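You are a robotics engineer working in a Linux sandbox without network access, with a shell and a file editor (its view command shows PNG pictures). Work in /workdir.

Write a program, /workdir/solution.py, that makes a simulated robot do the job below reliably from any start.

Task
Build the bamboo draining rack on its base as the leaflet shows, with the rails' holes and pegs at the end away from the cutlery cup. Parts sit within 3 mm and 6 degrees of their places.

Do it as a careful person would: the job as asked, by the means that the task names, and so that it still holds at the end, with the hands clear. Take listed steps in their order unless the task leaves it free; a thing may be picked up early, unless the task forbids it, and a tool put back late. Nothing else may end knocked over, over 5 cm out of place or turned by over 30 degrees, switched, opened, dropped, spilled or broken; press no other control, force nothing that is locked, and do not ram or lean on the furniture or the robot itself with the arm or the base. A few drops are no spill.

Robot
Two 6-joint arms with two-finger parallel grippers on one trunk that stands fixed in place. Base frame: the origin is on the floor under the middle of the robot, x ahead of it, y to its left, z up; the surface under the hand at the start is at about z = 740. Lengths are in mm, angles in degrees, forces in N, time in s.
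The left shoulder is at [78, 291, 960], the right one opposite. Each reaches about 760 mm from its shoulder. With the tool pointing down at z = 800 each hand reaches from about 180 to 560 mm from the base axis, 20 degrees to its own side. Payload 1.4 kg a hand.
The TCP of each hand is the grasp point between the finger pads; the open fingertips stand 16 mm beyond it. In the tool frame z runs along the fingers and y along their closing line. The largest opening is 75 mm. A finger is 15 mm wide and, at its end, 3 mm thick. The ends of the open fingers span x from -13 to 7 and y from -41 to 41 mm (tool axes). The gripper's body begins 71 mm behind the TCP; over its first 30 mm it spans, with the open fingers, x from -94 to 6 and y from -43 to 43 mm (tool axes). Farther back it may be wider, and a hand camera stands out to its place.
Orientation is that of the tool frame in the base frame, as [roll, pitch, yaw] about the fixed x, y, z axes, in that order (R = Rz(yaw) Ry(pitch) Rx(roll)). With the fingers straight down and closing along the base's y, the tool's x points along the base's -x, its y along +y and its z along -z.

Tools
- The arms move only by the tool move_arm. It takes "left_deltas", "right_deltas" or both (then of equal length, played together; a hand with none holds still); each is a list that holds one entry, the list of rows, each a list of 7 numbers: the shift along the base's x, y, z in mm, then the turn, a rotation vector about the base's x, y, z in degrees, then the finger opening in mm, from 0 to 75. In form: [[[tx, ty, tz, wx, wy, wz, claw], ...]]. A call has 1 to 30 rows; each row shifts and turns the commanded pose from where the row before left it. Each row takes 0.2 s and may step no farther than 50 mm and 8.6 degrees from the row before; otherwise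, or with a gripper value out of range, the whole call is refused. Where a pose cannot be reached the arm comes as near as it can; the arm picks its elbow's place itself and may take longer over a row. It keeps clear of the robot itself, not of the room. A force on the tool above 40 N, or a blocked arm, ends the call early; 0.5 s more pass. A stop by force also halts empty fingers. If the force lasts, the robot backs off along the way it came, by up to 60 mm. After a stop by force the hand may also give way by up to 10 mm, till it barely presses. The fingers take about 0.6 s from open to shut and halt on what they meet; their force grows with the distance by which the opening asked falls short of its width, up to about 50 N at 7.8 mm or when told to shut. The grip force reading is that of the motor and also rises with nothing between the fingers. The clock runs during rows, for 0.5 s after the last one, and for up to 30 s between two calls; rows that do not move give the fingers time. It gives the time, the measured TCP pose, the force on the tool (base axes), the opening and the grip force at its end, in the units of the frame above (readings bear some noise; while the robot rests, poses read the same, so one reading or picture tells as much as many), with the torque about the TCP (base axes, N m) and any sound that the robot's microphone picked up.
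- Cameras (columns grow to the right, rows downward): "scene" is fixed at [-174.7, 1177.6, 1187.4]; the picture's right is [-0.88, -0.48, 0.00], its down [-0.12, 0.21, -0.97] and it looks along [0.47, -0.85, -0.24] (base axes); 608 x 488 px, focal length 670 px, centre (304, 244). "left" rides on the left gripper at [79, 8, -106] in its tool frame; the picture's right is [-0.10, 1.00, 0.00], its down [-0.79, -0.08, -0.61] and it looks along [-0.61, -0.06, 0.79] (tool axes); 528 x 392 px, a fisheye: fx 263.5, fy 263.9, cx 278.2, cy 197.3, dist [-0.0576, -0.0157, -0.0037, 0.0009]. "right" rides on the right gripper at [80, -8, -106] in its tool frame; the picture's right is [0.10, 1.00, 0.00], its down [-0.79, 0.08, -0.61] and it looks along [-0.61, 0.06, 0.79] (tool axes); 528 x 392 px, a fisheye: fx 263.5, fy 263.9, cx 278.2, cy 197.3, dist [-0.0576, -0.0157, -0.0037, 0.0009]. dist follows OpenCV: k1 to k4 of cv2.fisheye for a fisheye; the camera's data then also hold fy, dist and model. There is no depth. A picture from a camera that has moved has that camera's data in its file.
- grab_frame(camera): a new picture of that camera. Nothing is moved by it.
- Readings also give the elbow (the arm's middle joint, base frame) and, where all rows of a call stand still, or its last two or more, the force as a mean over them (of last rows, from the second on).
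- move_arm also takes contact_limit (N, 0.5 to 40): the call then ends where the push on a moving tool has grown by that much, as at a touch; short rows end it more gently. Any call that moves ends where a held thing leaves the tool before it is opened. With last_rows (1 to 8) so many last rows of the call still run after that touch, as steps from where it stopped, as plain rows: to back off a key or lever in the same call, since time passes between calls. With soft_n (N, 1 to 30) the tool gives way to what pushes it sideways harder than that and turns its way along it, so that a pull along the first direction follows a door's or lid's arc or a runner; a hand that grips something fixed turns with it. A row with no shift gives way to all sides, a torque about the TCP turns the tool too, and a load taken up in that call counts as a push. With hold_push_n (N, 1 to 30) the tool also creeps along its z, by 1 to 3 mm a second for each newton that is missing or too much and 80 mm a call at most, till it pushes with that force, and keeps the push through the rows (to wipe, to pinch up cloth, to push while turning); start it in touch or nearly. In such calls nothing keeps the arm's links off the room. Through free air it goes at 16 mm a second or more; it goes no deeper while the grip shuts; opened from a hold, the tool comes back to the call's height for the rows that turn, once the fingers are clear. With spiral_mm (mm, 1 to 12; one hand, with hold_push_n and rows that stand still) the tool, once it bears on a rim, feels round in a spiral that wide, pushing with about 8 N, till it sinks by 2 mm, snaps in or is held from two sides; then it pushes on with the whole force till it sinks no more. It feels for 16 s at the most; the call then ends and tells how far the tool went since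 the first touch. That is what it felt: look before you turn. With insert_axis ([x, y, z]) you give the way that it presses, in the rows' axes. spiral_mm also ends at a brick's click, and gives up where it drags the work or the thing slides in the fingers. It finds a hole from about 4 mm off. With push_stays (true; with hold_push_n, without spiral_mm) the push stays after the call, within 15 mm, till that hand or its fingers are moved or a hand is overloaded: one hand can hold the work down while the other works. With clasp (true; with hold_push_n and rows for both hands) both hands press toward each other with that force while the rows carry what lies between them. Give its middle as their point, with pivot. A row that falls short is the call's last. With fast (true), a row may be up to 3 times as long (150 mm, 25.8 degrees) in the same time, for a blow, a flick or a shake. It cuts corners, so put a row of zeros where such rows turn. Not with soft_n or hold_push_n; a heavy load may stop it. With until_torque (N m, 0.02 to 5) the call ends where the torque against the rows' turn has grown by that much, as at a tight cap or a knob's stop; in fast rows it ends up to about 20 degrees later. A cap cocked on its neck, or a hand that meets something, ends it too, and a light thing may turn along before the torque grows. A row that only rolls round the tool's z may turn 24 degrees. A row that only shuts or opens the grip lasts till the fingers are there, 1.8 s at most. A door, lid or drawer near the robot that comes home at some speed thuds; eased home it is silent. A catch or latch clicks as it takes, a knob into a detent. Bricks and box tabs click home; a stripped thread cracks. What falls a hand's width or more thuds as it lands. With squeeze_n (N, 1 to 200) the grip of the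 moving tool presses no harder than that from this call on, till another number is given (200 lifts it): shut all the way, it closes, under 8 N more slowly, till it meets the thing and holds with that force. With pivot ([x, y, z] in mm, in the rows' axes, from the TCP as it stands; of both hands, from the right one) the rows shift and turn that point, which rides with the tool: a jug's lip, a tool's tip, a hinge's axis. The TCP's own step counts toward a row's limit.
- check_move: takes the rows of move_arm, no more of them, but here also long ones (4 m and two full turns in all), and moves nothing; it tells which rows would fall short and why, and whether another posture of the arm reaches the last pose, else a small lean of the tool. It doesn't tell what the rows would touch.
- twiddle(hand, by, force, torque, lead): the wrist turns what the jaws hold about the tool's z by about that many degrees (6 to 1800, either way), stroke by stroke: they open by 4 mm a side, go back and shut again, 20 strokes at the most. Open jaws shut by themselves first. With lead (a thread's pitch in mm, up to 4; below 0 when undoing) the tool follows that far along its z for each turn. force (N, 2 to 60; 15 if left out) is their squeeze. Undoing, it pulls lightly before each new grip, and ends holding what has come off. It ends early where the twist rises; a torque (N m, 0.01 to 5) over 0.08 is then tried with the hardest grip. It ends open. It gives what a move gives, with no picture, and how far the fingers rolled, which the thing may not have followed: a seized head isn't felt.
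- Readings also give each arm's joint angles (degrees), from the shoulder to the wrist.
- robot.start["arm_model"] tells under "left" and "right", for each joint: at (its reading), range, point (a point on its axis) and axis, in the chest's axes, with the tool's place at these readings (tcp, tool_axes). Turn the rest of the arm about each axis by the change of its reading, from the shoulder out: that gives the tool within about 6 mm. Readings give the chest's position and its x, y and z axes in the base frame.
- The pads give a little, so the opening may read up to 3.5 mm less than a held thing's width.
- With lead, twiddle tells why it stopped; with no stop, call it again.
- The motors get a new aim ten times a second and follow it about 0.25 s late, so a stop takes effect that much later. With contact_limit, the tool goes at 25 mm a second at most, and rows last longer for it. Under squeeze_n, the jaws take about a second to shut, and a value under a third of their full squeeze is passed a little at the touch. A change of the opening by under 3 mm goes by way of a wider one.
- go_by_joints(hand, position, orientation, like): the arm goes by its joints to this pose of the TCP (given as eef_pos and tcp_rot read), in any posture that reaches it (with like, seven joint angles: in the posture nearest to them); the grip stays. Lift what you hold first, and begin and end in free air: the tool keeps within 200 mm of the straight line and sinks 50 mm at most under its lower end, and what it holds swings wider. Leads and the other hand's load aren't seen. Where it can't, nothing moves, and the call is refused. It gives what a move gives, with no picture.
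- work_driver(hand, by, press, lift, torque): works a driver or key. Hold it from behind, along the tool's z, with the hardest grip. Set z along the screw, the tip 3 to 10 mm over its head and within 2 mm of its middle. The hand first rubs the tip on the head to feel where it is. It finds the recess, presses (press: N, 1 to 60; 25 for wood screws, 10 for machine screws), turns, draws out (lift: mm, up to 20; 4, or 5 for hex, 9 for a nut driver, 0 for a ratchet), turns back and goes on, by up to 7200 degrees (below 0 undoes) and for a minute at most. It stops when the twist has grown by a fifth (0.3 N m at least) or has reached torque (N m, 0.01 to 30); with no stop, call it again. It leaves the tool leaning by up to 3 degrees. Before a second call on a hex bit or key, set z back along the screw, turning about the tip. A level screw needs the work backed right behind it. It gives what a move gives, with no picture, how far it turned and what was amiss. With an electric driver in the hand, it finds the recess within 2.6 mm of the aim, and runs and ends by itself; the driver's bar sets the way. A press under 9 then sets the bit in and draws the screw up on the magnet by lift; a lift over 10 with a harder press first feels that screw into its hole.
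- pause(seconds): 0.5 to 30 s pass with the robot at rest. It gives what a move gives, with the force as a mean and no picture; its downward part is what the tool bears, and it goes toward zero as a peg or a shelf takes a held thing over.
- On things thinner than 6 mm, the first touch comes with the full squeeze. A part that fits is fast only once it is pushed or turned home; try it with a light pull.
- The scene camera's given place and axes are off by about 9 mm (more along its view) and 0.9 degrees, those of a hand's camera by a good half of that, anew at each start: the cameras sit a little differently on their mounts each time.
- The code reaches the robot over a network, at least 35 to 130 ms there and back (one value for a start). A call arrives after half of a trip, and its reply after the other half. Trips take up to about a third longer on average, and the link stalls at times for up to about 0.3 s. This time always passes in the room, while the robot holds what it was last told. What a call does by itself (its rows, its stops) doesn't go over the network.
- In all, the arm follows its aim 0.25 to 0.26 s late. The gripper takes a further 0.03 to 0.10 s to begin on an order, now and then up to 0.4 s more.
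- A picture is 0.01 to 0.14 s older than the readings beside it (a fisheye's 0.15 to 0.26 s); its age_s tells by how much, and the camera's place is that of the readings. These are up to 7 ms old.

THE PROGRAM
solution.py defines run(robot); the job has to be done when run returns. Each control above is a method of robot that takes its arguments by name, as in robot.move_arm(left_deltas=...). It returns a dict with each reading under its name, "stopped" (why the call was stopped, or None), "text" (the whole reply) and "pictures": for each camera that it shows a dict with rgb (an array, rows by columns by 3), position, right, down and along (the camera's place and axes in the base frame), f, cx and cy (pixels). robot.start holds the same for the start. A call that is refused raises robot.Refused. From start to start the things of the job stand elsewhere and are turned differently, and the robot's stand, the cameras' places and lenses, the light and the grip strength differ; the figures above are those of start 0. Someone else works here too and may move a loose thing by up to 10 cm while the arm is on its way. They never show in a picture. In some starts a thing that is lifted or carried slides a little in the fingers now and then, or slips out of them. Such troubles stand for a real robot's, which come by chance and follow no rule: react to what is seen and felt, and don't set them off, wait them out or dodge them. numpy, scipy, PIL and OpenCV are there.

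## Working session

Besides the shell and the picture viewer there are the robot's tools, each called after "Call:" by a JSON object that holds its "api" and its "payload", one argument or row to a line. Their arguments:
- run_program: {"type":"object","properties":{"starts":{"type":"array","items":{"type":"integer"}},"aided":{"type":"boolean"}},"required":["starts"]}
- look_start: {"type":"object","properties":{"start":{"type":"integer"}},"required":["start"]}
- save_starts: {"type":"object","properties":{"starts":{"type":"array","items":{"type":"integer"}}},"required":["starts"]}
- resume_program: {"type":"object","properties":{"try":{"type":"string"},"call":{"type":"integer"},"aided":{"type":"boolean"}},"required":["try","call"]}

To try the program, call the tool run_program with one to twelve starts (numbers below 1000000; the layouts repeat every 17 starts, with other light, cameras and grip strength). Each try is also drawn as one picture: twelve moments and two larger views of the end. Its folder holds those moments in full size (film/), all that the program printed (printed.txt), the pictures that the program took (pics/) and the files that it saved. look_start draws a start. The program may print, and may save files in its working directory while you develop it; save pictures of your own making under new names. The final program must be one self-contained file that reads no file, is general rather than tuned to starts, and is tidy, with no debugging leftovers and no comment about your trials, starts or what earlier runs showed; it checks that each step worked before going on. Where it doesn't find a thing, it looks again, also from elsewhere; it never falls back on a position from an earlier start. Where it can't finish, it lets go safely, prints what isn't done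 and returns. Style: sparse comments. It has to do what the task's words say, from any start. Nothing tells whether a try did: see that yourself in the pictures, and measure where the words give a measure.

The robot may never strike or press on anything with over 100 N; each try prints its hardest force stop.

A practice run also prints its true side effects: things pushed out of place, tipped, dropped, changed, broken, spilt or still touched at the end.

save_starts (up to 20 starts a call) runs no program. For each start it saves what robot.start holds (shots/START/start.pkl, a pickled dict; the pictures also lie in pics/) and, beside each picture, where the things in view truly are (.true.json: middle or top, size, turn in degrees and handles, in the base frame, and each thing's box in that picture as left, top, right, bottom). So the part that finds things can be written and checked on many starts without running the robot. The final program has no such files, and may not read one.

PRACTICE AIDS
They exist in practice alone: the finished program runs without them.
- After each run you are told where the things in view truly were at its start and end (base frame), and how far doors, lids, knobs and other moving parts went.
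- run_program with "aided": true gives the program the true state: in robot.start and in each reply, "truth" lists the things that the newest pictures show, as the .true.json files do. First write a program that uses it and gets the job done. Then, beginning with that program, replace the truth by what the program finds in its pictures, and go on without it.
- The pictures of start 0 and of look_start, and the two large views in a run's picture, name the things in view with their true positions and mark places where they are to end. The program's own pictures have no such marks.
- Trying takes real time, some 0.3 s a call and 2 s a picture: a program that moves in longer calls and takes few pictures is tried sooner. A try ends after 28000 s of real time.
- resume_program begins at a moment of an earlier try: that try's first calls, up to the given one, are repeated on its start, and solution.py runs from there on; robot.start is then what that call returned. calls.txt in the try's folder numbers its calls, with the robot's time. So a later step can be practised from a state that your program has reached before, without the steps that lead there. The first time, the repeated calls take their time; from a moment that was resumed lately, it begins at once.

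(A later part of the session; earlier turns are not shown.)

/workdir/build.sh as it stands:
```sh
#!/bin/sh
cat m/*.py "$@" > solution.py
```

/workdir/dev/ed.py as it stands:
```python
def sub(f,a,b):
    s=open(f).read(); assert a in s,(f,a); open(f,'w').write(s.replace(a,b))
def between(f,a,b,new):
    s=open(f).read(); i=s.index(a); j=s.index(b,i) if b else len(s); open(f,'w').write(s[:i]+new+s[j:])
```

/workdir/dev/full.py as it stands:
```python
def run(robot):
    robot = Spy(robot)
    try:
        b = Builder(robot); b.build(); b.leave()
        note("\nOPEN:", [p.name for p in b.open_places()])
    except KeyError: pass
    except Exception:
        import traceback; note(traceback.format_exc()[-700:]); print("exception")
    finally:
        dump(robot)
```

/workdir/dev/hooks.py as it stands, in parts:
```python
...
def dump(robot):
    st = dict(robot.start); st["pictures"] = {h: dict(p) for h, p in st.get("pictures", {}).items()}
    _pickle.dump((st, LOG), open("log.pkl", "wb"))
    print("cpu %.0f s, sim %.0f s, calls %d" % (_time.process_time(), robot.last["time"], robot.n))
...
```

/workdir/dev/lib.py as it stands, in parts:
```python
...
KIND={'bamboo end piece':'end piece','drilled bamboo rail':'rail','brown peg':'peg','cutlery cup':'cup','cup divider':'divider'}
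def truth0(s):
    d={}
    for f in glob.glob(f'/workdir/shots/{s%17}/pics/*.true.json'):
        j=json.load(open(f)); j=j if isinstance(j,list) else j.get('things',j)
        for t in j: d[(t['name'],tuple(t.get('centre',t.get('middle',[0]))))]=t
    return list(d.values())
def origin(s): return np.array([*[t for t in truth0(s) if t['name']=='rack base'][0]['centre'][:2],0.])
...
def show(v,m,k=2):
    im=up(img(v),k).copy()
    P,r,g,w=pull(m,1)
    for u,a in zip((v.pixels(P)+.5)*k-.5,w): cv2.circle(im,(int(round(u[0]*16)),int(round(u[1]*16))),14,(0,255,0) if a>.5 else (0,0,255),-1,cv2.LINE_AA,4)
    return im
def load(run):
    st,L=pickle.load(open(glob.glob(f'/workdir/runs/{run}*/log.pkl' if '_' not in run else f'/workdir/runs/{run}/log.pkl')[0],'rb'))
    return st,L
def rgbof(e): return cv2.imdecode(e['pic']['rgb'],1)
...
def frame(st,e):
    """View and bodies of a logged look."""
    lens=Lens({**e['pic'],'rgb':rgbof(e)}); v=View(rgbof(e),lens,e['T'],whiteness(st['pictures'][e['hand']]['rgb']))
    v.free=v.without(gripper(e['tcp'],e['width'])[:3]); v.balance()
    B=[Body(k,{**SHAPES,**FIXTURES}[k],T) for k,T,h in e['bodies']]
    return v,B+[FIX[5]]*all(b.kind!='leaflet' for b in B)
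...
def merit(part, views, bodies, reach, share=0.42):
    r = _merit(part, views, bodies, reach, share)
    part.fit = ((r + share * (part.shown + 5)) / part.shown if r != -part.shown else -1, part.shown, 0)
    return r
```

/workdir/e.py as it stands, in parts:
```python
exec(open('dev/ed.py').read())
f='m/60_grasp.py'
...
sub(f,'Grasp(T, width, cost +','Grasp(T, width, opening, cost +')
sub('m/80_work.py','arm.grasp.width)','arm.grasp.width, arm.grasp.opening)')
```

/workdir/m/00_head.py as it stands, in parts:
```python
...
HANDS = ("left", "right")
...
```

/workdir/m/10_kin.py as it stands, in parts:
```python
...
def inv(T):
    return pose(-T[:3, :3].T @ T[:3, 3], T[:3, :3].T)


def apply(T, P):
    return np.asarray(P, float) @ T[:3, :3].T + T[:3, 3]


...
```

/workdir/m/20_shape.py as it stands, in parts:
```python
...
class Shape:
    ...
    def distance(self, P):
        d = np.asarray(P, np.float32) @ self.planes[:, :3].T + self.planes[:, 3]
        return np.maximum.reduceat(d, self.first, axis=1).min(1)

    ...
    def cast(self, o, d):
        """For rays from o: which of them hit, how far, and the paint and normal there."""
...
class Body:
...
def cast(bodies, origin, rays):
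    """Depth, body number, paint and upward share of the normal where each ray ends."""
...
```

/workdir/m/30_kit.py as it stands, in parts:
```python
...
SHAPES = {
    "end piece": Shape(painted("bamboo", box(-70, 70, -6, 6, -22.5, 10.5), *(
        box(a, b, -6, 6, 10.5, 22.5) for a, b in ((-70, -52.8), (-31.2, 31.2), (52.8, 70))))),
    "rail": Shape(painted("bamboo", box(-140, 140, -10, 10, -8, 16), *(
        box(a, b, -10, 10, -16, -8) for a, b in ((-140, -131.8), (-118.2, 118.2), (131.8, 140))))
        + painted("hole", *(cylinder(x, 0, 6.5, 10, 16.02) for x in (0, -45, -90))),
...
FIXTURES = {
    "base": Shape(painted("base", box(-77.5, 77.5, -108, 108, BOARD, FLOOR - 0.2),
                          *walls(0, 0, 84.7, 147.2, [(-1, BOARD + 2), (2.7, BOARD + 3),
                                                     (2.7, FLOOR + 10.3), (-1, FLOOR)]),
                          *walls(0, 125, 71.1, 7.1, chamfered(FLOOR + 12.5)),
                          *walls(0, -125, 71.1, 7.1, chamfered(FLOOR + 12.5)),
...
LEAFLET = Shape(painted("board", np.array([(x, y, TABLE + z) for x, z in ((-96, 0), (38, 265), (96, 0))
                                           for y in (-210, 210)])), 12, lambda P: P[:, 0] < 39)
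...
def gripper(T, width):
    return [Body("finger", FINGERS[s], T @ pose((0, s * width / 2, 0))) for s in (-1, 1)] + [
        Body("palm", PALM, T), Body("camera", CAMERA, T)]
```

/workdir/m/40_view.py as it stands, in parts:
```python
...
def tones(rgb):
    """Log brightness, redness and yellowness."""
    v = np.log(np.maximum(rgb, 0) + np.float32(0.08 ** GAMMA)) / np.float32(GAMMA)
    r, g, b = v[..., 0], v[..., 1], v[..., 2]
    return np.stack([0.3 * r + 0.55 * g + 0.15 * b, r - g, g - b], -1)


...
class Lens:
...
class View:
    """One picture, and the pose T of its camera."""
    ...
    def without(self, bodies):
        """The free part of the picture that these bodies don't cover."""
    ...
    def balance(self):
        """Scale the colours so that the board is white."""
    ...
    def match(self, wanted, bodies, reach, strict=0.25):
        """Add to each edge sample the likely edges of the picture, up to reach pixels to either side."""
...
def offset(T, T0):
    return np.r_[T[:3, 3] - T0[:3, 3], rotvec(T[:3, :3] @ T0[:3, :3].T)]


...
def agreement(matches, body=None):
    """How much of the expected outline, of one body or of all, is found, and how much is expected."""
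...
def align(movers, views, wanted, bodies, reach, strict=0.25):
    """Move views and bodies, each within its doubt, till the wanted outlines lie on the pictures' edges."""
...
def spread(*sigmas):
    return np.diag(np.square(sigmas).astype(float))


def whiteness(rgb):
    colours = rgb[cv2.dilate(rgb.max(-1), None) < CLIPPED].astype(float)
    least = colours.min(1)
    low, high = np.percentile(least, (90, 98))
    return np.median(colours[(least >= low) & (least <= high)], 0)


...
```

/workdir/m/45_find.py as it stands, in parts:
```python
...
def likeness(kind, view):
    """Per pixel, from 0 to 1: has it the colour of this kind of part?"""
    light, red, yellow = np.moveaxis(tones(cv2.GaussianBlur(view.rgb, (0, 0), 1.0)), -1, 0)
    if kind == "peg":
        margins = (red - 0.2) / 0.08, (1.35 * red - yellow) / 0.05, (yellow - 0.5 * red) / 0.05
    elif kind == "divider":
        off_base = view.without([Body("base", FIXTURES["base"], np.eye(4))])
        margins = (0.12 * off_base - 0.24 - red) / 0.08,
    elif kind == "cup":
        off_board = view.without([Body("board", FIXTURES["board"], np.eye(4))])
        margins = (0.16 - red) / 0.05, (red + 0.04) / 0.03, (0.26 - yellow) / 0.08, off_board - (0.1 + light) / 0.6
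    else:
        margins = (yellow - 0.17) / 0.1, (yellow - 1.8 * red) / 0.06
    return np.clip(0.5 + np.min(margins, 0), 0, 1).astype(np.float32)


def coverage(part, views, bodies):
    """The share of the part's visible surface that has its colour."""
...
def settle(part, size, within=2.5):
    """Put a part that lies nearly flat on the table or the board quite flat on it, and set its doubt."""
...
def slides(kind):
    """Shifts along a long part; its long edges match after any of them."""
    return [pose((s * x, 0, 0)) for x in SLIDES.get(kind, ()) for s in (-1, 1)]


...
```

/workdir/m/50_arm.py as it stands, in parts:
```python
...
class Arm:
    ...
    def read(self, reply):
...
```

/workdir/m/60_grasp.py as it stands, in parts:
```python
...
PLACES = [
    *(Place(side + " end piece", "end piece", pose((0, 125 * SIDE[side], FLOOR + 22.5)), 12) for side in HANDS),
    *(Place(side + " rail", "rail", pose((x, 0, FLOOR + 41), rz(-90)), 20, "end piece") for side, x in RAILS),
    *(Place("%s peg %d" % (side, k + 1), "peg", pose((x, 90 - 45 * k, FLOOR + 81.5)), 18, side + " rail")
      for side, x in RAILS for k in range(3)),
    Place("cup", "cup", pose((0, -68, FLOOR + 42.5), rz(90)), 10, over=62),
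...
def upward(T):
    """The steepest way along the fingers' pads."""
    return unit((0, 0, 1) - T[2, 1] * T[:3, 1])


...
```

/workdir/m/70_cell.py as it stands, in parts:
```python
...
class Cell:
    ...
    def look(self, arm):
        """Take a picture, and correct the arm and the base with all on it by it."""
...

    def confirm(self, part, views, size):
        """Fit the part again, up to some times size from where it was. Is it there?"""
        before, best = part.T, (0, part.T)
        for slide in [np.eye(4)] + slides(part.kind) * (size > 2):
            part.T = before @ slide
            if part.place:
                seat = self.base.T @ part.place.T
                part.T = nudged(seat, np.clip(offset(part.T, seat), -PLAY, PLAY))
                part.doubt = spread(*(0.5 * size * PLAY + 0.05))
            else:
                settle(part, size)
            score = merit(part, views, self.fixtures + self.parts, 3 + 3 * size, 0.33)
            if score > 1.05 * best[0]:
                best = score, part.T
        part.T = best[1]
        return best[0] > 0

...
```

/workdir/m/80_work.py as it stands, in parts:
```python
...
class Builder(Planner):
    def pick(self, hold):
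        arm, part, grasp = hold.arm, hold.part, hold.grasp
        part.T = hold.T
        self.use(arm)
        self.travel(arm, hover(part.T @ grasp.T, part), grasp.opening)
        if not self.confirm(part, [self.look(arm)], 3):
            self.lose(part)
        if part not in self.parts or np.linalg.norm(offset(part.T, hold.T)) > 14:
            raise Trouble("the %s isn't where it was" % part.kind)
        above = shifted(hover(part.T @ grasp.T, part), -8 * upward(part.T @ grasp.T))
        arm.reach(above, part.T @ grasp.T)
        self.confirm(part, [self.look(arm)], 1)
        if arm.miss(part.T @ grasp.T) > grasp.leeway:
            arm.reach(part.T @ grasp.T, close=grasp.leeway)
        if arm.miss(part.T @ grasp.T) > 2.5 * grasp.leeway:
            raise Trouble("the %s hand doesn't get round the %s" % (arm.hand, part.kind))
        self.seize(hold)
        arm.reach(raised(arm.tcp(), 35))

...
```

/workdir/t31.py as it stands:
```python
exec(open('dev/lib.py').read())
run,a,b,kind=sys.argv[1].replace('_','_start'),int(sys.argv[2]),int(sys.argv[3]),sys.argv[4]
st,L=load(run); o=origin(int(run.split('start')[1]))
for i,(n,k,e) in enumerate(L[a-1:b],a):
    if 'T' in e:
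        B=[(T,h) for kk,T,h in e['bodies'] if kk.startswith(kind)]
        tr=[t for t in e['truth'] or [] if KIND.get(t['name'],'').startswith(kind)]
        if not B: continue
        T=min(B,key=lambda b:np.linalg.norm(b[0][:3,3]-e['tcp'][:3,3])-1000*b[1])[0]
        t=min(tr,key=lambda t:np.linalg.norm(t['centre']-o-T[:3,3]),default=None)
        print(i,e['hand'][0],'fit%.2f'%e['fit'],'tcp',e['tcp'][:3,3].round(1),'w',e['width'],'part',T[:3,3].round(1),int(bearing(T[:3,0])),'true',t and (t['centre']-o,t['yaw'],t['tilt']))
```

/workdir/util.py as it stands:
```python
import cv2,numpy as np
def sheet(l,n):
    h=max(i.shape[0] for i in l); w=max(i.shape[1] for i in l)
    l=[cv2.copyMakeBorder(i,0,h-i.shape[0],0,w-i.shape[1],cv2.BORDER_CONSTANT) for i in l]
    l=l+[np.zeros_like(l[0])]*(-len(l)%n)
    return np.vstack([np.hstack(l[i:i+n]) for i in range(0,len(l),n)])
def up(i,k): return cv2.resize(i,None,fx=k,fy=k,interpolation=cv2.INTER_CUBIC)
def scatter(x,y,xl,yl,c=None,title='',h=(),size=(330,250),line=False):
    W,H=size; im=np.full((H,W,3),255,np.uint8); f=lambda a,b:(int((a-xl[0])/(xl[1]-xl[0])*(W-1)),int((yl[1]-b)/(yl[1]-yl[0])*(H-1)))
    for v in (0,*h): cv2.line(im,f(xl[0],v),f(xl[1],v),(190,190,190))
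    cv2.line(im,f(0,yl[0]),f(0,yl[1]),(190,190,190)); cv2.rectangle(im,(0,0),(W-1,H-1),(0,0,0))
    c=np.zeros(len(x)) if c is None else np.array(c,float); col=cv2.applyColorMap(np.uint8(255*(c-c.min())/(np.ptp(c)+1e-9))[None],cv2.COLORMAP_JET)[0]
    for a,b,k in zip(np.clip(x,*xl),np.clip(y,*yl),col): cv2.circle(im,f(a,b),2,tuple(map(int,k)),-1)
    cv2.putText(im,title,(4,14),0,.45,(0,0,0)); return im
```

```bash
cd /workdir && cp solution.py solution_final_025.py && ./build.sh dev/hooks.py dev/full.py && ls runs/025_start302/pics | grep png | tr '\n' ' ' | sed 's/.png//g; s/_right/r/g; s/_left/l/g' | cut -c1-400; cat vm.py; cat t24.py; python3 - <<'E'
import cv2,glob,numpy as np
f=sorted(glob.glob('/workdir/runs/025_start302/pics/*_right.png'))[3:15]
ims=[]
for p in f:
    im=cv2.resize(cv2.imread(p),None,fx=.62,fy=.62,interpolation=cv2.INTER_AREA); cv2.putText(im,p[-13:-10],(3,18),0,.6,(0,255,255),2); ims.append(im)
cv2.imwrite('/workdir/v/a.png',np.vstack([np.hstack(ims[i:i+4]) for i in (0,4,8)]))
E
```

```text
000l 000r 000_scene 001l 002r 003l 004r 008l 009l 011l 014l 018r 019r 021r 024r 026r 028r 031r 033r 041r 042l 051r 052l 056r 060r 063r 067l 069l 073r 077r 079r 083l 085l 089l 091l 093l 095l 099r 102r 104r 106r 108r 111r 114r 116r 120l 122l 126r 129r 132r 135l 137l 141r 144r 147r 150l 152l 155l 157l 159l 161l 164r 167r 169r 171r 173r 175r 178r 180r 183l 185l 189r 192r 194r 198l 200l 202l 204l 206l 
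# vm.py zoom cols run:call ...
exec(open('dev/lib.py').read())
k=float(sys.argv[1]); ims=[]; C={}
for a in sys.argv[3:]:
    r,c=a.split(':') if ':' in a else (r,a); raw=c.endswith('r'); c=int(c.rstrip('r'))
    if r not in C: C={r:load(r.replace('_','_start'))}
    st,L=C[r]; c=min(i+1 for i,(n,kk,e) in enumerate(L) if 'T' in e and i+1>=c); v,B=frame(st,L[c-1][2])
    im=up(img(v),k).copy() if raw else show(v,v.match(B,B,3),k); cv2.putText(im,'%s:%d'%(r,c),(4,16),0,.6,(0,255,255),2); ims.append(im)
cv2.imwrite('v/a.png',sheet(ims,min(int(sys.argv[2]),len(ims))))
# first survey of logged runs -> take_stock against truth
exec(open('dev/lib.py').read())
for run in sys.argv[1:]:
    run=run.replace('_','_start'); V=viewsof(run); s=int(run.split('start')[1]); st,L=load(run); c=Cell(Fake(st)); t0=time.time()
    c.find_leaflet(V); c.take_stock(V); out=[]
    for t in truth0(s):
        if t['name'] not in KIND: continue
        k=KIND[t['name']]; T=pose((*(t['centre']-origin(s))[:2],np.mean(t['foot_top_z'])),rz(t['yaw'])@rx(90 if t['tilt']>80 else 0))
        e=min((offset(p.T,T@pose(R=f))*(1,1,1,1,1,k!='peg') for p in c.parts if p.kind==k for f in FLIPS[:1 if k=='rail' else 4]),key=np.linalg.norm,default=np.full(6,99))
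        if np.abs(e).max()>2.2:
            b=Body(k,SHAPES[k],T,spread(2,2,2,2,2,2)); rest=[p for p in c.fixtures+c.parts if np.linalg.norm(p.T[:3,3]-T[:3,3])>15]
            m=merit(b,V,rest+[b],6); G=guesses(k,V,rest,3)
            out.append('%s t%d err %s true-merit %.0f %s guess %s'%(k,t['tilt'],e.round(1),m,np.round(b.fit,2),[int(np.linalg.norm(g[:3,3]-T[:3,3])) for g in G]))
    print(run,round(time.time()-t0),out)
```

View /workdir/v/a.png

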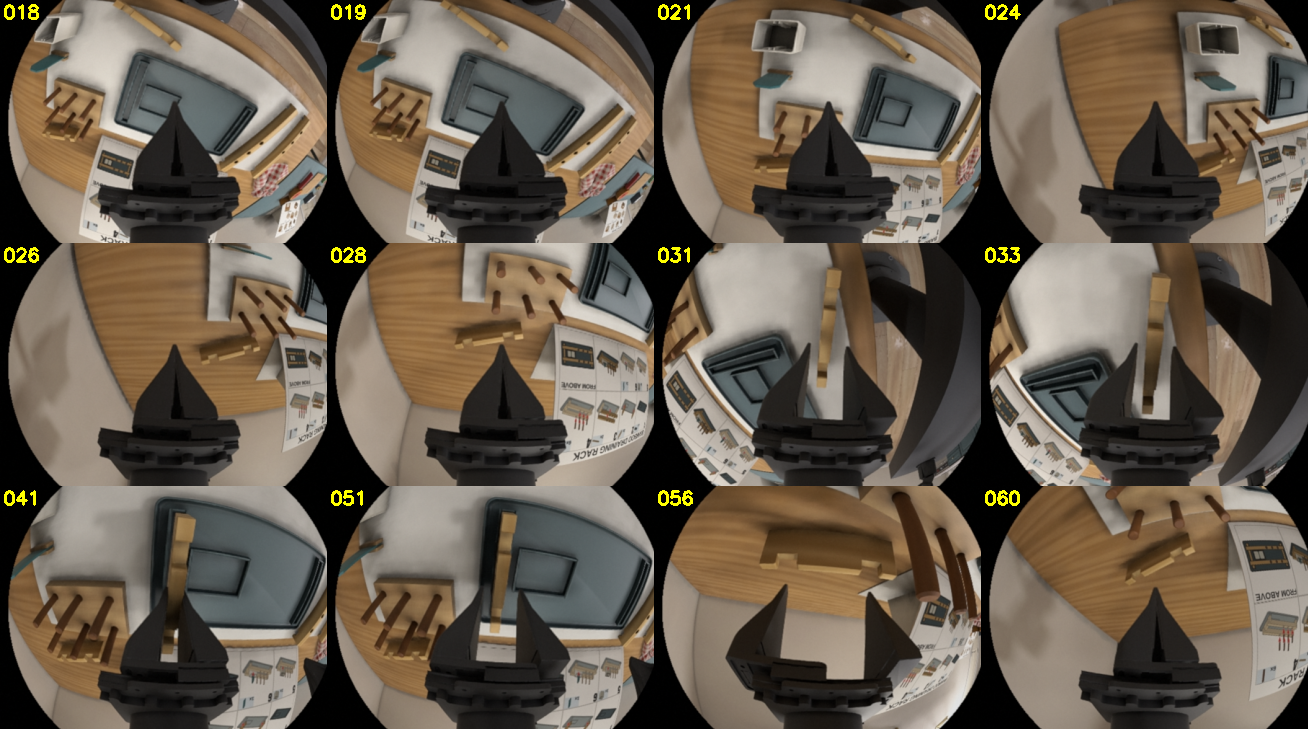

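Call:
{"api": "run_program", "payload": {
  "starts": [302],
  "aided": true
}}

```text
start 302: the program ran to its end; ended at 280 s after 137 calls; force stops 0; side effects: none; picture: runs/026_start302/film.png
truly, at the start (base frame, mm): bamboo end piece middle [278.0, -131.0, 774.0], turned 71.0 degrees; drilled bamboo rail middle [413.0, 233.0, 768.0], turned 163.0 degrees; brown peg middle [469.0, -190.0, 794.0], turned 90.0 degrees; brown peg middle [524.0, -190.0, 794.0], turned 90.0 degrees; brown peg middle [469.0, -240.0, 794.0], turned 90.0 degrees; bamboo end piece middle [621.0, -297.0, 762.0], turned -71.0 degrees; drilled bamboo rail middle [412.0, 359.0, 768.0], turned -6.0 degrees; brown peg middle [524.0, -240.0, 794.0], turned 90.0 degrees; brown peg middle [469.0, -290.0, 794.0], turned 90.0 degrees; brown peg middle [524.0, -290.0, 794.0], turned 90.0 degrees; cutlery cup middle [314.0, -310.0, 794.0], turned -90.0 degrees; cup divider middle [389.0, -310.0, 804.0], turned -90.0 degrees; rack base middle [424.0, 15.0, 760.0], turned -90.0 degrees; white parts board middle [404.0, 15.0, 755.0], turned -90.0 degrees; rack leaflet middle [683.0, 48.0, 873.0], turned -91.0 degrees
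truly, at the end (base frame, mm): bamboo end piece middle [424.0, -110.0, 778.0], turned 0.0 degrees; drilled bamboo rail middle [413.0, 233.0, 768.0], turned 163.0 degrees; brown peg middle [469.0, -190.0, 794.0], turned 90.0 degrees; brown peg middle [524.0, -190.0, 794.0], turned 90.0 degrees; brown peg middle [469.0, -240.0, 794.0], turned 90.0 degrees; bamboo end piece middle [621.0, -297.0, 762.0], turned -71.0 degrees; drilled bamboo rail middle [412.0, 359.0, 768.0], turned -6.0 degrees; brown peg middle [524.0, -240.0, 794.0], turned 90.0 degrees; brown peg middle [469.0, -290.0, 794.0], turned 90.0 degrees; brown peg middle [524.0, -290.0, 794.0], turned 90.0 degrees; cutlery cup middle [314.0, -310.0, 794.0], turned -90.0 degrees; cup divider middle [389.0, -310.0, 804.0], turned -90.0 degrees; rack leaflet middle [683.0, 48.0, 873.0], turned -91.0 degrees; white parts board middle [404.0, 15.0, 755.0], turned -90.0 degrees; rack base middle [424.0, 15.0, 760.0], turned -90.0 degrees; red napkin middle [612.0, 530.0, 755.0], its own corners [[661.0, 568.0, 741.0], [715.0, 516.0, 741.0], [564.0, 431.0, 746.0], [530.0, 632.0, 741.0]], 35% lying open
the end piece isn't where it was
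the end piece isn't where it was
the end piece isn't where it was
the end piece isn't where it was
cpu 62 s, sim 280 s, calls 137
```

```bash
cd /workdir && ./build.sh; cut -c1-200 runs/026_start302/notes.txt; echo; python3 t31.py 026_302 43 137 end | grep -v "w 0\.\|w -0" ; cat > t42.py <<'E'
exec(open('dev/lib.py').read())
run=sys.argv[1].replace('_','_start'); st,L=load(run); ims=[]
for c in map(int,sys.argv[2:]):
    e=L[c-1][2]; v,B=frame(st,e)
    p=min((b for b in B if b.kind in SHAPES and b.kind!='peg'),key=lambda b:np.linalg.norm(b.T[:3,3]-e['tcp'][:3,3])); T0=p.T
    ims.append(show(v,v.match(B,B,3),2)[:460,60:])
    for sl in [np.eye(4)]+slides(p.kind)[:4]:
        p.T=T0@sl; settle(p,3); m=merit(p,[v],B,12,.33); print(c,sl[0,3],round(m,1),np.round(p.fit,2),'cov',round(coverage(p,[v],B),2),offset(p.T,T0))
    p.T=T0; settle(p,3); merit(p,[v],B,12,.33)
    ims.append(show(v,v.match([p],B,3),2)[:460,160:800])
cv2.imwrite('v/a.png',np.hstack(ims[:2]))
E
python3 t42.py 026_302 $(python3 - <<'E'
import re
print(re.findall(r'TROUBLE (\d+)',open('/workdir/runs/026_start302/notes.txt').read())[0])
E
)
```

```text
stock 8 missing [] 
@24 27s right end piece 12 r t0 y71>r t0 y0 *-1,-1 ok0.6 
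@42 78s left end piece 62.4 r t39 y18>r t39 y90 
TROUBLE 45 the end piece isn't where it was stock 4 missing [] 
@55 109s left end piece 62.4 r t39 y18>r t39 y90 
TROUBLE 58 the end piece isn't where it was stock 4 missing ['end piece'] stock 14 missing [] 
@89 176s left end piece 62.4 r t39 y18>r t39 y89 
TROUBLE 91 the end piece isn't where it was stock 4 missing ['end piece'] stock 14 missing [] 
@122 240s left end piece 62.4 r t39 y18>r t39 y89 
TROUBLE 124 the end piece isn't where it was stock 4 missing [] 
@134 268s left end piece 62.4 r t39 y18>r t39 y90 
TROUBLE 137 the end piece isn't where it was 

45 r fit0.74 tcp [ 189.8 -314.7  822.9] w 74.5 part [ 198.2 -313.   762.6] -71 true (array([ 197., -312.,  762.]), -71.0, 0)
58 r fit0.73 tcp [ 188.8 -314.9  822.7] w 75.0 part [ 197.7 -312.8  762.6] -71 true (array([ 197., -312.,  762.]), -71.0, 0)
91 r fit0.67 tcp [ 190.1 -315.5  822.5] w 75.0 part [ 197.6 -312.8  762.5] -71 true (array([ 197., -312.,  762.]), -71.0, 0)
124 r fit0.69 tcp [ 189.  -314.4  820.8] w 74.8 part [ 198.2 -312.9  762.5] -71 true (array([ 197., -312.,  762.]), -71.0, 0)
137 r fit0.66 tcp [ 190.  -315.1  822.6] w 74.7 part [ 198.3 -312.5  762.5] -71 true (array([ 197., -312.,  762.]), -71.0, 0)
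45 0.0 -149.9 [ -1.   149.88   0.  ] cov 0.2 [ 0.01  0.45  0.14  0.   -0.    0.01]
45 -12.0 -150.9 [ -1.   150.85   0.  ] cov 0.14 [-2.21  8.72 -0.05  0.01 -0.04  0.2 ]
45 12.0 -149.3 [ -1.   149.27   0.  ] cov 0.17 [  4.29 -10.61  -0.06   0.03  -0.02  -0.05]
45 -24.0 -138.5 [ -1.  138.5   0. ] cov 0.11 [-6.63 21.49 -0.02  0.02 -0.04  0.61]
45 24.0 -151.0 [ -1.   150.98   0.  ] cov 0.12 [  7.18 -18.68  -0.03  -0.    -0.04   1.41]
```

View /workdir/v/a.png

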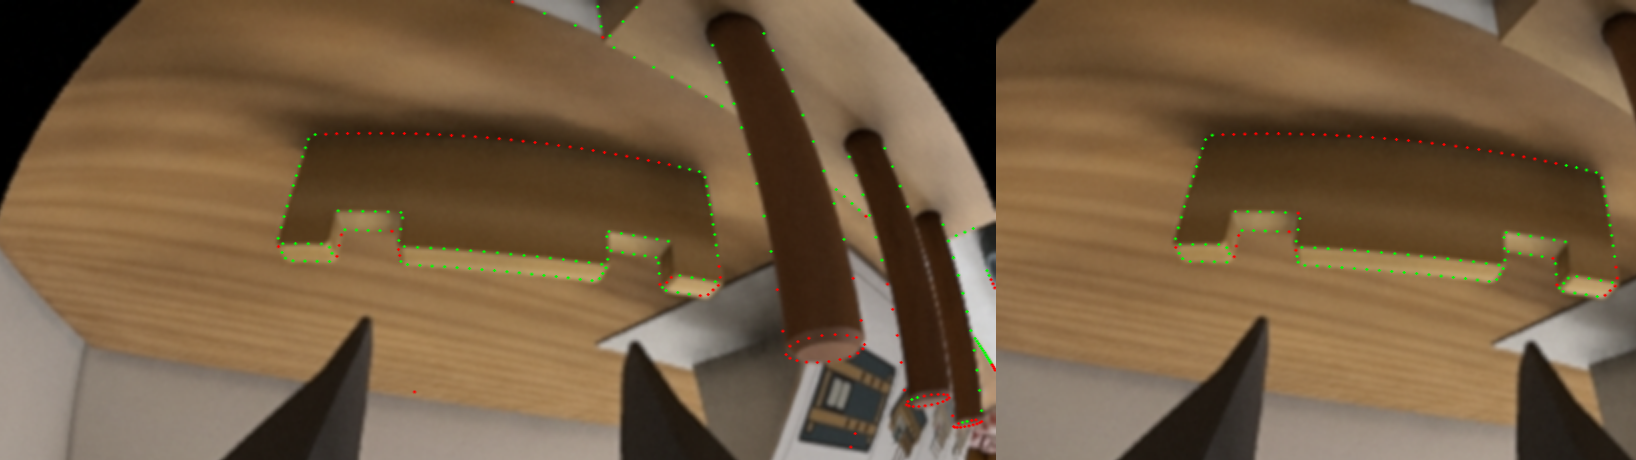

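```bash
cd /workdir && ls -d runs/*/log.pkl | wc -l && cat > t43.py <<'E'
exec(open('dev/lib.py').read())
out={}
runs=sorted(glob.glob('runs/0[12][0-9]_*/log.pkl')); runs=[r.split('/')[1] for r in runs if int(r[5:8])>=14][int(sys.argv[1])::2]
for run in runs:
    s=int(run.split('start')[1]); o=origin(s)
    E=[t for t in truth0(s) if t['name']=='bamboo end piece' and t['foot_top_z'][0]<742]
    if not E: continue
    try: st,L=load(run)
    except Exception: continue
    rows=[]
    for i,(n,k,e) in enumerate(L[:110]):
        if 'T' not in e or not e['fit'] or not e.get('truth'): continue
        v,B=frame(st,e)
        for t in E:
            if not any(u['name']==t['name'] and np.linalg.norm(np.array(u['centre'])-t['centre'])<1.5 for u in e['truth']): continue
            P=[b for b in B if b.kind=='end piece' and np.linalg.norm(b.T[:2,3]-(t['centre']-o)[:2])<3 and b.T[2,3]<772]
            if not P: continue
            p=P[0]; T0=p.T; settle(p,1); f,sh=agreement(align([p],[v],[p],B,6))
            if sh<20: continue
            rays=(v.lens.coarse@v.T[:3,:3].T); d,who,paint,upw=cast(B,v.T[:3,3],rays.reshape(-1,3)); sh2=rays.shape[:2]
            tn=tones(cv2.GaussianBlur(v.rgb,(0,0),1.0))[1::3,1::3]; fr=v.free[1::3,1::3]>0
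            X=(v.T[:3,3]+rays*np.nan_to_num(d,posinf=0).reshape(sh2)[...,None])
            m=ndimage.binary_erosion((who.reshape(sh2)==B.index(p))&fr); tb=ndimage.binary_erosion((who.reshape(sh2)==4)&fr,iterations=2)&(X[...,0]<300)&(X[...,1]<-200)
            rows.append(dict(i=i+1,fit=f/sh,shown=sh,cov=coverage(p,[v],B),part=np.c_[tn[m],upw.reshape(sh2)[m]],table=tn[tb][::5],hand=e['hand'],w=e['width'],tilt=t['tilt']))
    out[run]=rows
pickle.dump(out,open('/tmp/col%s.pkl'%sys.argv[1],'wb'))
E
(python3 t43.py 0 & python3 t43.py 1; wait); python3 - <<'E'
import pickle,numpy as np
np.set_printoptions(precision=2,suppress=True,linewidth=190)
D={**pickle.load(open('/tmp/col0.pkl','rb')),**pickle.load(open('/tmp/col1.pkl','rb'))}
R=[]
for run,rows in D.items():
    rows=[r for r in rows if r['hand']=='right']
    if not rows: continue
    P=np.vstack([r['part'] for r in rows]); T=np.vstack([r['table'] for r in rows])
    f=lambda A:np.median(A[:,:3],0) if len(A) else None
    R.append((min(r['cov'] for r in rows),run[:4]+run[9:],int(run[9:])%17,'fit%.2f'%min(r['fit'] for r in rows),'side',f(P[P[:,3]<.5]),'top',f(P[P[:,3]>.5]),'tab',f(T)))
print(len(R))
for r in sorted(R,key=lambda r:r[0])[:14]+sorted(R,key=lambda r:r[0])[-4:]: print('%.2f'%r[0],*r[1:])
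E
```

```text
83
48
0.18 026_302 13 fit0.58 side [-1.19  0.32  0.55] top [-0.46  0.21  0.42] tab [-0.72  0.28  0.42]
0.22 017_81 13 fit0.44 side [-1.22  0.32  0.56] top [-0.6   0.21  0.4 ] tab [-0.91  0.29  0.43]
0.32 020_110 8 fit0.62 side [-1.15  0.32  0.56] top [-0.31  0.17  0.34] tab [-0.52  0.24  0.36]
0.33 021_127 8 fit0.62 side [-1.11  0.33  0.58] top [-0.4   0.18  0.34] tab [-0.6   0.25  0.34]
0.35 019_110 8 fit0.64 side [-1.16  0.32  0.56] top [-0.39  0.17  0.33] tab [-0.56  0.24  0.34]
0.52 022_7777 8 fit0.61 side [-1.2   0.32  0.59] top [-0.47  0.18  0.36] tab [-0.68  0.26  0.37]
0.52 021_132 13 fit0.45 side [-1.28  0.32  0.57] top [-0.59  0.21  0.41] tab [-0.91  0.28  0.44]
0.55 017_70 2 fit0.42 side [-0.93  0.25  0.42] top [-0.69  0.21  0.4 ] tab [-0.75  0.28  0.43]
0.60 014_53 2 fit0.53 side [-1.16  0.29  0.54] top [-0.59  0.2   0.39] tab [-0.65  0.23  0.32]
0.63 014_62 11 fit0.53 side [-1.11  0.26  0.51] top [-0.75  0.23  0.43] tab [-0.88  0.29  0.45]
0.65 014_67 16 fit0.52 side [-0.94  0.27  0.5 ] top [-0.46  0.2   0.42] tab [-0.69  0.27  0.42]
0.74 018_98 13 fit0.46 side [-0.88  0.27  0.54] top [-0.33  0.16  0.37] tab [-0.59  0.25  0.41]
0.74 022_23456 13 fit0.43 side [-0.93  0.27  0.55] top [-0.28  0.16  0.36] tab [-0.58  0.24  0.4 ]
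0.76 021_121 2 fit0.66 side [-1.22  0.27  0.47] top [-0.71  0.21  0.41] tab [-0.84  0.28  0.44]
0.97 017_71 3 fit0.64 side [-0.86  0.22  0.46] top [-0.31  0.16  0.4 ] tab [-0.61  0.24  0.4 ]
0.97 017_77 9 fit0.67 side [-1.    0.23  0.45] top [-0.21  0.14  0.35] tab [-0.61  0.23  0.39]
0.97 017_84 16 fit0.84 side [-0.79  0.24  0.49] top [-0.34  0.19  0.4 ] tab [-0.7   0.26  0.42]
0.98 022_162 9 fit0.61 side [-0.82  0.22  0.44] top [-0.1   0.14  0.34] tab [-0.49  0.24  0.4 ]
```

```bash
cd /workdir && python3 - <<'E'
import pickle,numpy as np
np.set_printoptions(precision=2,suppress=True,linewidth=190)
D={**pickle.load(open('/tmp/col0.pkl','rb')),**pickle.load(open('/tmp/col1.pkl','rb'))}
rows=[r for rs in D.values() for r in rs if len(r['part'])>30 and len(r['table'])>100]
print(len(rows))
def ev(name,f):
    like=lambda A,r:np.clip(.5+np.minimum((A[:,2]-.17)/.1,f(*A[:,:3].T,r)),0,1)
    p=np.array([like(r['part'],r).mean() for r in rows]); t=np.array([like(r['table'],r).mean() for r in rows])
    d=np.array([like(r['table'][r['table'][:,0]<np.percentile(r['table'][:,0],10)],r).mean() for r in rows])
    print('%-22s part'%name,np.percentile(p,(0,2,10,50)),'table',np.percentile(t,(50,90,98,100)),'dark',np.percentile(d,(50,90,100)),'diff',np.percentile(p-t,(0,2,10,50)))
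ev('now',lambda l,r,y,_:(y-1.8*r)/.06)
for k,c in ((1.6,.04),(1.6,.03),(1.4,.08),(1.4,.07),(1.2,.12),(1.2,.13),(1,.17)): ev('%g %g'%(k,c),lambda l,r,y,_:(y-k*r-c)/.06)
for k,c in ((1.2,.14),(1.2,.15),(1,.19),(1,.2),(1,.21),(.8,.26)): ev('max %g %g'%(k,c),lambda l,r,y,_:(y-np.minimum(1.8*r,k*r+c))/.06)
E
```

```text
103
now                    part [0.15 0.22 0.5  0.96] table [0.01 0.12 0.18 0.31] dark [0.   0.07 0.26] diff [0.15 0.22 0.49 0.89]
1.6 0.04               part [0.37 0.5  0.71 0.97] table [0.04 0.2  0.28 0.37] dark [0.01 0.14 0.43] diff [0.37 0.49 0.68 0.86]
1.6 0.03               part [0.52 0.64 0.83 0.98] table [0.09 0.3  0.41 0.48] dark [0.04 0.24 0.56] diff [0.5  0.52 0.65 0.84]
1.4 0.08               part [0.67 0.74 0.85 0.97] table [0.11 0.31 0.4  0.44] dark [0.08 0.28 0.61] diff [0.47 0.6  0.66 0.83]
1.4 0.07               part [0.8  0.85 0.91 0.99] table [0.21 0.45 0.54 0.56] dark [0.14 0.4  0.72] diff [0.37 0.46 0.55 0.77]
1.2 0.12               part [0.75 0.84 0.9  0.97] table [0.25 0.46 0.54 0.61] dark [0.2  0.47 0.76] diff [0.31 0.45 0.54 0.71]
1.2 0.13               part [0.6  0.74 0.82 0.95] table [0.14 0.33 0.4  0.47] dark [0.13 0.34 0.65] diff [0.41 0.55 0.63 0.77]
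1 0.17                 part [0.68 0.76 0.81 0.95] table [0.29 0.47 0.57 0.7 ] dark [0.29 0.55 0.78] diff [0.23 0.39 0.48 0.62]
max 1.2 0.14           part [0.57 0.73 0.83 0.97] table [0.07 0.22 0.32 0.35] dark [0.06 0.23 0.53] diff [0.55 0.63 0.73 0.86]
max 1.2 0.15           part [0.52 0.67 0.78 0.96] table [0.04 0.17 0.23 0.32] dark [0.02 0.13 0.41] diff [0.51 0.67 0.74 0.89]
max 1 0.19             part [0.58 0.74 0.86 0.97] table [0.1  0.24 0.35 0.41] dark [0.11 0.32 0.58] diff [0.53 0.55 0.7  0.84]
max 1 0.2              part [0.52 0.72 0.82 0.96] table [0.06 0.19 0.26 0.32] dark [0.05 0.2  0.47] diff [0.51 0.67 0.75 0.88]
max 1 0.21             part [0.51 0.68 0.78 0.96] table [0.03 0.15 0.19 0.32] dark [0.03 0.13 0.35] diff [0.51 0.67 0.75 0.9 ]
max 0.8 0.26           part [0.51 0.72 0.82 0.96] table [0.05 0.17 0.22 0.32] dark [0.05 0.22 0.4 ] diff [0.5  0.68 0.76 0.89]
```

```bash
cd /workdir && python3 - <<'E'
exec(open('dev/ed.py').read())
sub('m/45_find.py','(yellow - 1.8 * red) / 0.06','(yellow - np.minimum(1.8 * red, red + 0.21)) / 0.06')
E
cat > t44.py <<'E'
exec(open('dev/lib.py').read())
rows=[]; t0=time.time()
runs=sorted(glob.glob('runs/0[12][0-9]_*/log.pkl'))[::-1]; runs=[r.split('/')[1] for r in runs if int(r[5:8])>=14][int(sys.argv[1])::2]
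for run in runs:
    if time.time()-t0>520: break
    s=int(run.split('start')[1]); o=origin(s); st,L=load(run); W={h:whiteness(st['pictures'][h]['rgb']) for h in HANDS}; LE={h:Lens(st['pictures'][h]) for h in HANDS}
    for i,(n,k,e) in enumerate(L):
        if 'T' not in e or not e.get('truth') or e['width']<21 or any(h for _,_,h in e['bodies']): continue
        v=View(rgbof(e),LE[e['hand']],e['T'],W[e['hand']]); v.free=v.without(gripper(e['tcp'],e['width'])[:3]); v.balance()
        B=[Body(k,{**SHAPES,**FIXTURES,'leaflet':LEAFLET}[k],T) for k,T,h in e['bodies'] if k!='leaflet']
        tip=e['tcp'][:3,3]; up_=upward(e['tcp'])
        p=min((b for b in B if b.kind in SHAPES),key=lambda b:b.shape.distance(apply(inv(b.T),tip-np.outer(np.arange(0,71,10),up_))).min()+.3*np.linalg.norm(b.T[:3,3]-tip)*(b.kind=='peg')*0+.1*b.shape.distance(apply(inv(b.T),tip[None])).min())
        if p.shape.distance(apply(inv(p.T),tip[None])).min()<22: continue
        if not any(KIND.get(u['name'])==p.kind and np.linalg.norm((np.array(u['centre'])-o-p.T[:3,3])[:2])<4 for u in e['truth']): continue
        seated=any(pl.kind==p.kind and np.linalg.norm(pl.T[:3,3]-p.T[:3,3])<6 for pl in PLACES)
        if seated: p.doubt=spread(.8,.8,3,1.5,1.5,.5)
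        else: settle(p,3)
        f,sh=agreement(align([p],[v],[p],B,12))
        rows.append((p.kind,seated,run[:4]+run[9:],i+1,f/(sh+5),coverage(p,[v],B),e['fit']))
pickle.dump(rows,open('/tmp/mar%s.pkl'%sys.argv[1],'wb'))
E
(python3 t44.py 0 & python3 t44.py 1; wait); cat > t45.py <<'E'
import pickle,numpy as np
R=pickle.load(open('/tmp/mar0.pkl','rb'))+pickle.load(open('/tmp/mar1.pkl','rb'))
print(len({r[2] for r in R}))
for key in sorted({r[:2] for r in R}):
    rs=[r for r in R if r[:2]==key]; print(key,len(rs))
    for j,n in ((4,'fit'),(5,'cov')): print('   ',n,np.percentile([r[j] for r in rs],(5,50)).round(2),' '.join('%s:%d=%.2f'%(r[2],r[3],r[j]) for r in sorted(rs,key=lambda r:r[j])[:3]))
E
python3 t45.py
```

```text
66
('cup', False) 84
    fit [0.43 0.62] 020_114:394=0.41 020_114:430=0.41 020_114:359=0.41
    cov [0.52 0.8 ] 020_114:350=0.47 021_119:247=0.48 016_72:285=0.49
('cup', True) 54
    fit [0.69 0.75] 021_119:268=0.65 018_94:272=0.69 020_102:266=0.69
    cov [0.79 0.95] 020_102:266=0.62 021_119:268=0.72 019_106:265=0.75
('divider', False) 64
    fit [0.49 0.61] 019_105:277=0.42 018_92:269=0.46 017_82:330=0.48
    cov [0.44 0.74] 020_102:299=0.32 022_162:419=0.34 020_110:324=0.40
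('divider', True) 53
    fit [0.25 0.51] 022_150:259=0.20 016_72:318=0.22 021_123:290=0.24
    cov [0.3  0.64] 018_92:285=0.24 018_97:284=0.27 021_125:265=0.28
('end piece', False) 160
    fit [0.56 0.7 ] 017_80:113=0.32 021_119:47=0.48 020_102:46=0.50
    cov [0.59 0.87] 014_67:74=0.09 017_80:113=0.19 022_4321:26=0.52
('end piece', True) 137
    fit [0.35 0.51] 018_92:72=0.29 014_55:78=0.32 022_12345:78=0.32
    cov [0.73 0.89] 019_103:42=0.68 018_90:41=0.69 022_55555:41=0.69
('peg', False) 360
    fit [0.39 0.7 ] 020_113:174=0.23 020_102:166=0.29 019_102:171=0.29
    cov [0.87 0.99] 021_135:122=0.62 021_135:151=0.64 021_135:270=0.65
('peg', True) 350
    fit [0.3  0.51] 019_102:146=0.14 022_4321:171=0.18 014_66:160=0.18
    cov [0.86 0.96] 022_55555:220=0.40 020_110:193=0.69 022_55555:195=0.71
('rail', False) 139
    fit [0.74 0.84] 014_57:66=0.56 022_55555:102=0.58 019_108:152=0.58
    cov [0.9  0.97] 019_87:113=0.35 022_55555:129=0.71 019_108:152=0.72
('rail', True) 122
    fit [0.58 0.67] 022_55555:149=0.34 022_150:80=0.49 017_82:115=0.50
    cov [0.69 0.97] 022_55555:149=0.40 017_77:115=0.66 017_82:150=0.67
```

```bash
cd /workdir && grep -c . /dev/null; for r in 019_start102 020_start102 020_start113 014_start67 017_start80 019_start87; do echo $r $(grep -oE "(TROUBLE [0-9]+ [a-z' ]{0,28}|DROP [a-z]+)" runs/$r/notes.txt | tr '\n' ';'); done; cat > t46.py <<'E'
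exec(open('dev/lib.py').read())
ims=[]
for a in sys.argv[1:]:
    r,c=a.split(':'); st,L=load(r.replace('_','_start')); e=L[int(c)-1][2]; v,B=frame(st,e); B=[b for b in B if b.kind!='leaflet']
    im=show(v,v.match([b for b in B if b.kind in SHAPES],B,3),1.3)[:340,140:580]; im=im.copy(); cv2.putText(im,a,(4,16),0,.6,(0,255,255),2); ims.append(im)
cv2.imwrite('v/a.png',sheet(ims,3))
E
python3 t46.py 019_102:171 020_102:166 020_113:174 014_67:74 017_80:113 019_87:113
```

```text
0
019_start102 DROP cup;TROUBLE 237 the cup slipped out of the r;TROUBLE 263 no cup was found stock ;TROUBLE 289 no cup was found stock ;TROUBLE 315 no cup was found stock ;TROUBLE 341 no cup was found stock ;TROUBLE 367 no cup was found stock ;TROUBLE 393 no cup was found stock ;TROUBLE 419 no cup was found ;
020_start102 DROP cup;TROUBLE 240 the cup slipped out of the r;DROP divider;TROUBLE 278 the divider slipped out of t;
020_start113 DROP peg;TROUBLE 139 the peg slipped out of the l;
014_start67 TROUBLE 30 the end piece slipped out of;TROUBLE 31 the right arm was stopped;TROUBLE 74 the end piece wasn't seen in;TROUBLE 85 there is no room to put the ;TROUBLE 94 there is no room to put the ;
017_start80 DROP end;TROUBLE 54 the end piece slipped out of;TROUBLE 74 the left arm was stopped;DROP rail;TROUBLE 152 the rail slipped out of the ;
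019_start87 DROP rail;TROUBLE 91 the rail slipped out of the ;DROP peg;TROUBLE 148 the peg slipped out of the r;
```

View /workdir/v/a.png

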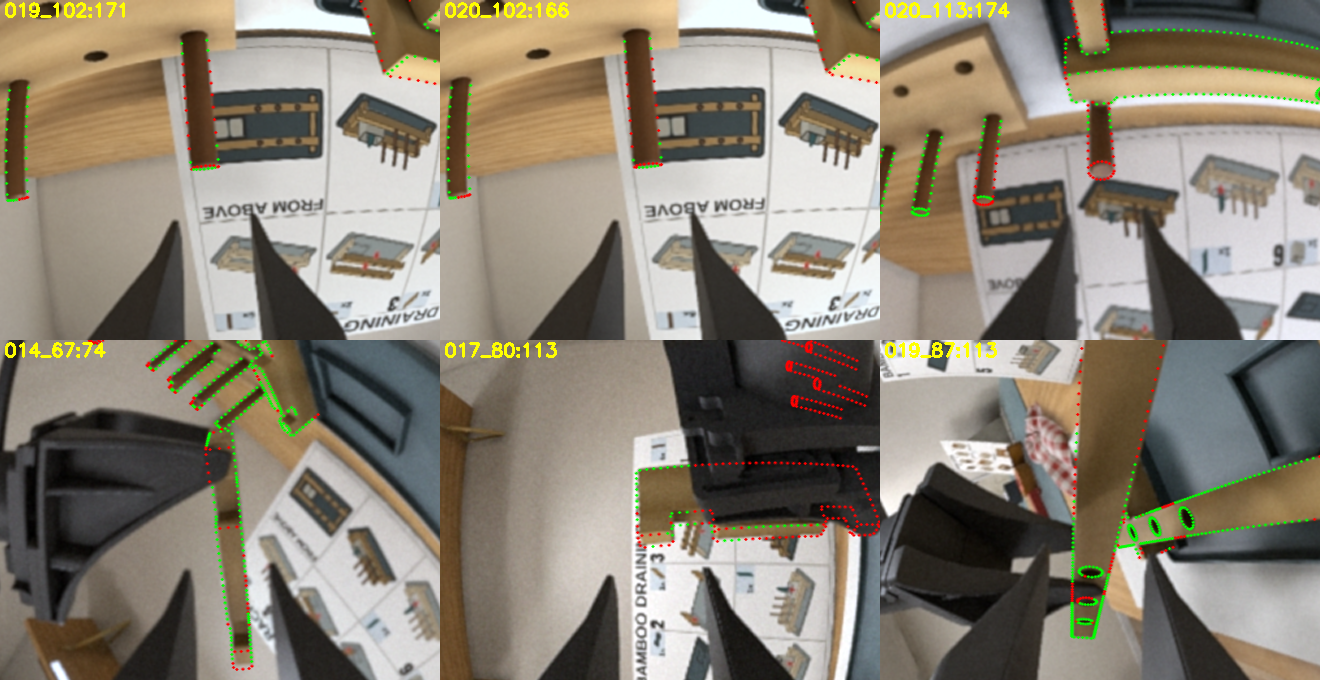

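```bash
cd /workdir && python3 - <<'E'
exec(open('dev/ed.py').read())
sub('m/70_cell.py','def confirm(self, part, views, size):','def confirm(self, part, views, size, share=0.33):')
sub('m/70_cell.py','3 + 3 * size, 0.33)','3 + 3 * size, share)')
sub('m/80_work.py','''        if not self.confirm(part, [self.look(arm)], 3):
''','''        found_twice = any(old.kind == part.kind and np.linalg.norm(offset(old.T, part.T)[:3]) < 4 for old in self.lost)
        if not self.confirm(part, [self.look(arm)], 3, 0.18 if found_twice else 0.33):
''')
E
awk 'length>120' m/*.py
R=$(ls -d runs/01[789]_*/log.pkl runs/02[0-6]_*/log.pkl | cut -d/ -f2 | sed 's/start//'); echo $R | wc -w
(timeout 570 python3 t24.py $(echo $R | tr ' ' '\n' | awk 'NR%2') > /tmp/a1 2>&1 & timeout 570 python3 t24.py $(echo $R | tr ' ' '\n' | awk 'NR%2==0') > /tmp/a2 2>&1; wait); cat /tmp/a1 /tmp/a2 | wc -l; cat /tmp/a1 /tmp/a2 | grep -v '\[\]$' | cut -c1-220
```

```text
56
0
```

```bash
cd /workdir && R=$(ls -d runs/01[789]_*/log.pkl runs/02[0-6]_*/log.pkl | cut -d/ -f2 | sed 's/start//' | sort -r | awk -F_ '!s[$2]++'); echo $R | wc -w
(python3 -u t24.py $(echo $R | tr ' ' '\n' | awk 'NR%2') > /tmp/a1 2>&1 & python3 -u t24.py $(echo $R | tr ' ' '\n' | awk 'NR%2==0') > /tmp/a2 2>&1; wait); cat /tmp/a1 /tmp/a2 | wc -l; cat /tmp/a1 /tmp/a2 | grep -v '\[\]$' | cut -c1-220
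```

```text
52
52
021_start146 23 ['rail t5 err [-0.1  1.1  1.7 -4.8 -0.3 -0.5] true-merit 143 [  0.8  383.59   0.  ] guess [12, 12, 4, 7, 16, 12]']
021_start130 23 ['rail t5 err [-0.7  0.3  1.2 -5.   0.1  0.2] true-merit 114 [  0.75 347.46   0.  ] guess [3, 17, 17, 12, 19, 11]']
020_start110 20 ['end piece t7 err [ 0.7 -1.  -0.1 -0.3  6.9  0.3] true-merit 49 [  0.7  179.99   0.  ] guess [9, 30, 8, 20, 27, 34]']
019_start103 22 ['end piece t10 err [ 0.  -0.7 -0.1  8.4  0.1 -0.8] true-merit 54 [  0.69 209.75   0.  ] guess [15, 11, 4, 14, 14, 12]']
018_start95 21 ['rail t5 err [-0.1  1.   1.7 -4.9 -0.6 -0.5] true-merit 135 [  0.79 370.18   0.  ] guess [5, 12, 17, 12, 20, 10]']
017_start70 20 ['end piece t0 err [ 0.4 -0.1 -1.7  3.4 -1.2  0.5] true-merit 36 [  0.74 120.82   0.  ] guess [2, 16, 24, 18, 29, 23]']
022_start7777 22 ['end piece t7 err [ 0.8 -1.1 -0.5 -0.3  7.1  0.4] true-merit 52 [  0.69 198.48   0.  ] guess [8, 26, 14, 27, 15, 31]']
021_start137 23 ['end piece t10 err [-0.1 -0.5  0.4  8.7 -0.1 -0.8] true-merit 60 [  0.71 212.65   0.  ] guess [11, 4, 15, 12, 12, 16]']
021_start127 23 ['end piece t7 err [ 0.9 -1.1 -0.3 -0.3  7.   0.3] true-merit 47 [  0.68 187.68   0.  ] guess [9, 21, 1022, 1013, 1023, 995]']
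020_start113 20 ['rail t5 err [-0.6  0.   1.6 -5.3  0.   0.2] true-merit 100 [  0.73 334.05   0.  ] guess [3, 17, 51, 15, 15, 8]']
018_start99 22 ['rail t0 err [-0.4  0.4  2.5 -0.7 -0.1  0.2] true-merit 153 [  0.85 359.59   0.  ] guess [5, 23, 25, 8, 12, 22]']
018_start94 20 ['rail t0 err [-0.5  0.4  2.3 -1.4 -0.4  0.2] true-merit 129 [  0.77 372.55   0.  ] guess [2, 17, 11, 10, 14, 24]']
018_start86 18 ['end piece t10 err [-0.2 -0.7 -0.   8.6  0.1 -0.8] true-merit 57 [  0.7  211.87   0.  ] guess [1, 15, 21, 12, 20, 33]']
017_start69 22 ['end piece t10 err [-0.2 -1.  -0.2  8.4  0.  -0.9] true-merit 59 [  0.71 211.84   0.  ] guess [4, 14, 16, 12, 14, 12]']
```

```bash
cd /workdir && ./build.sh && python3 -c "import ast;ast.parse(open('solution.py').read())" && cp solution.py solution_final_027.py
```

```text
(no output)
```

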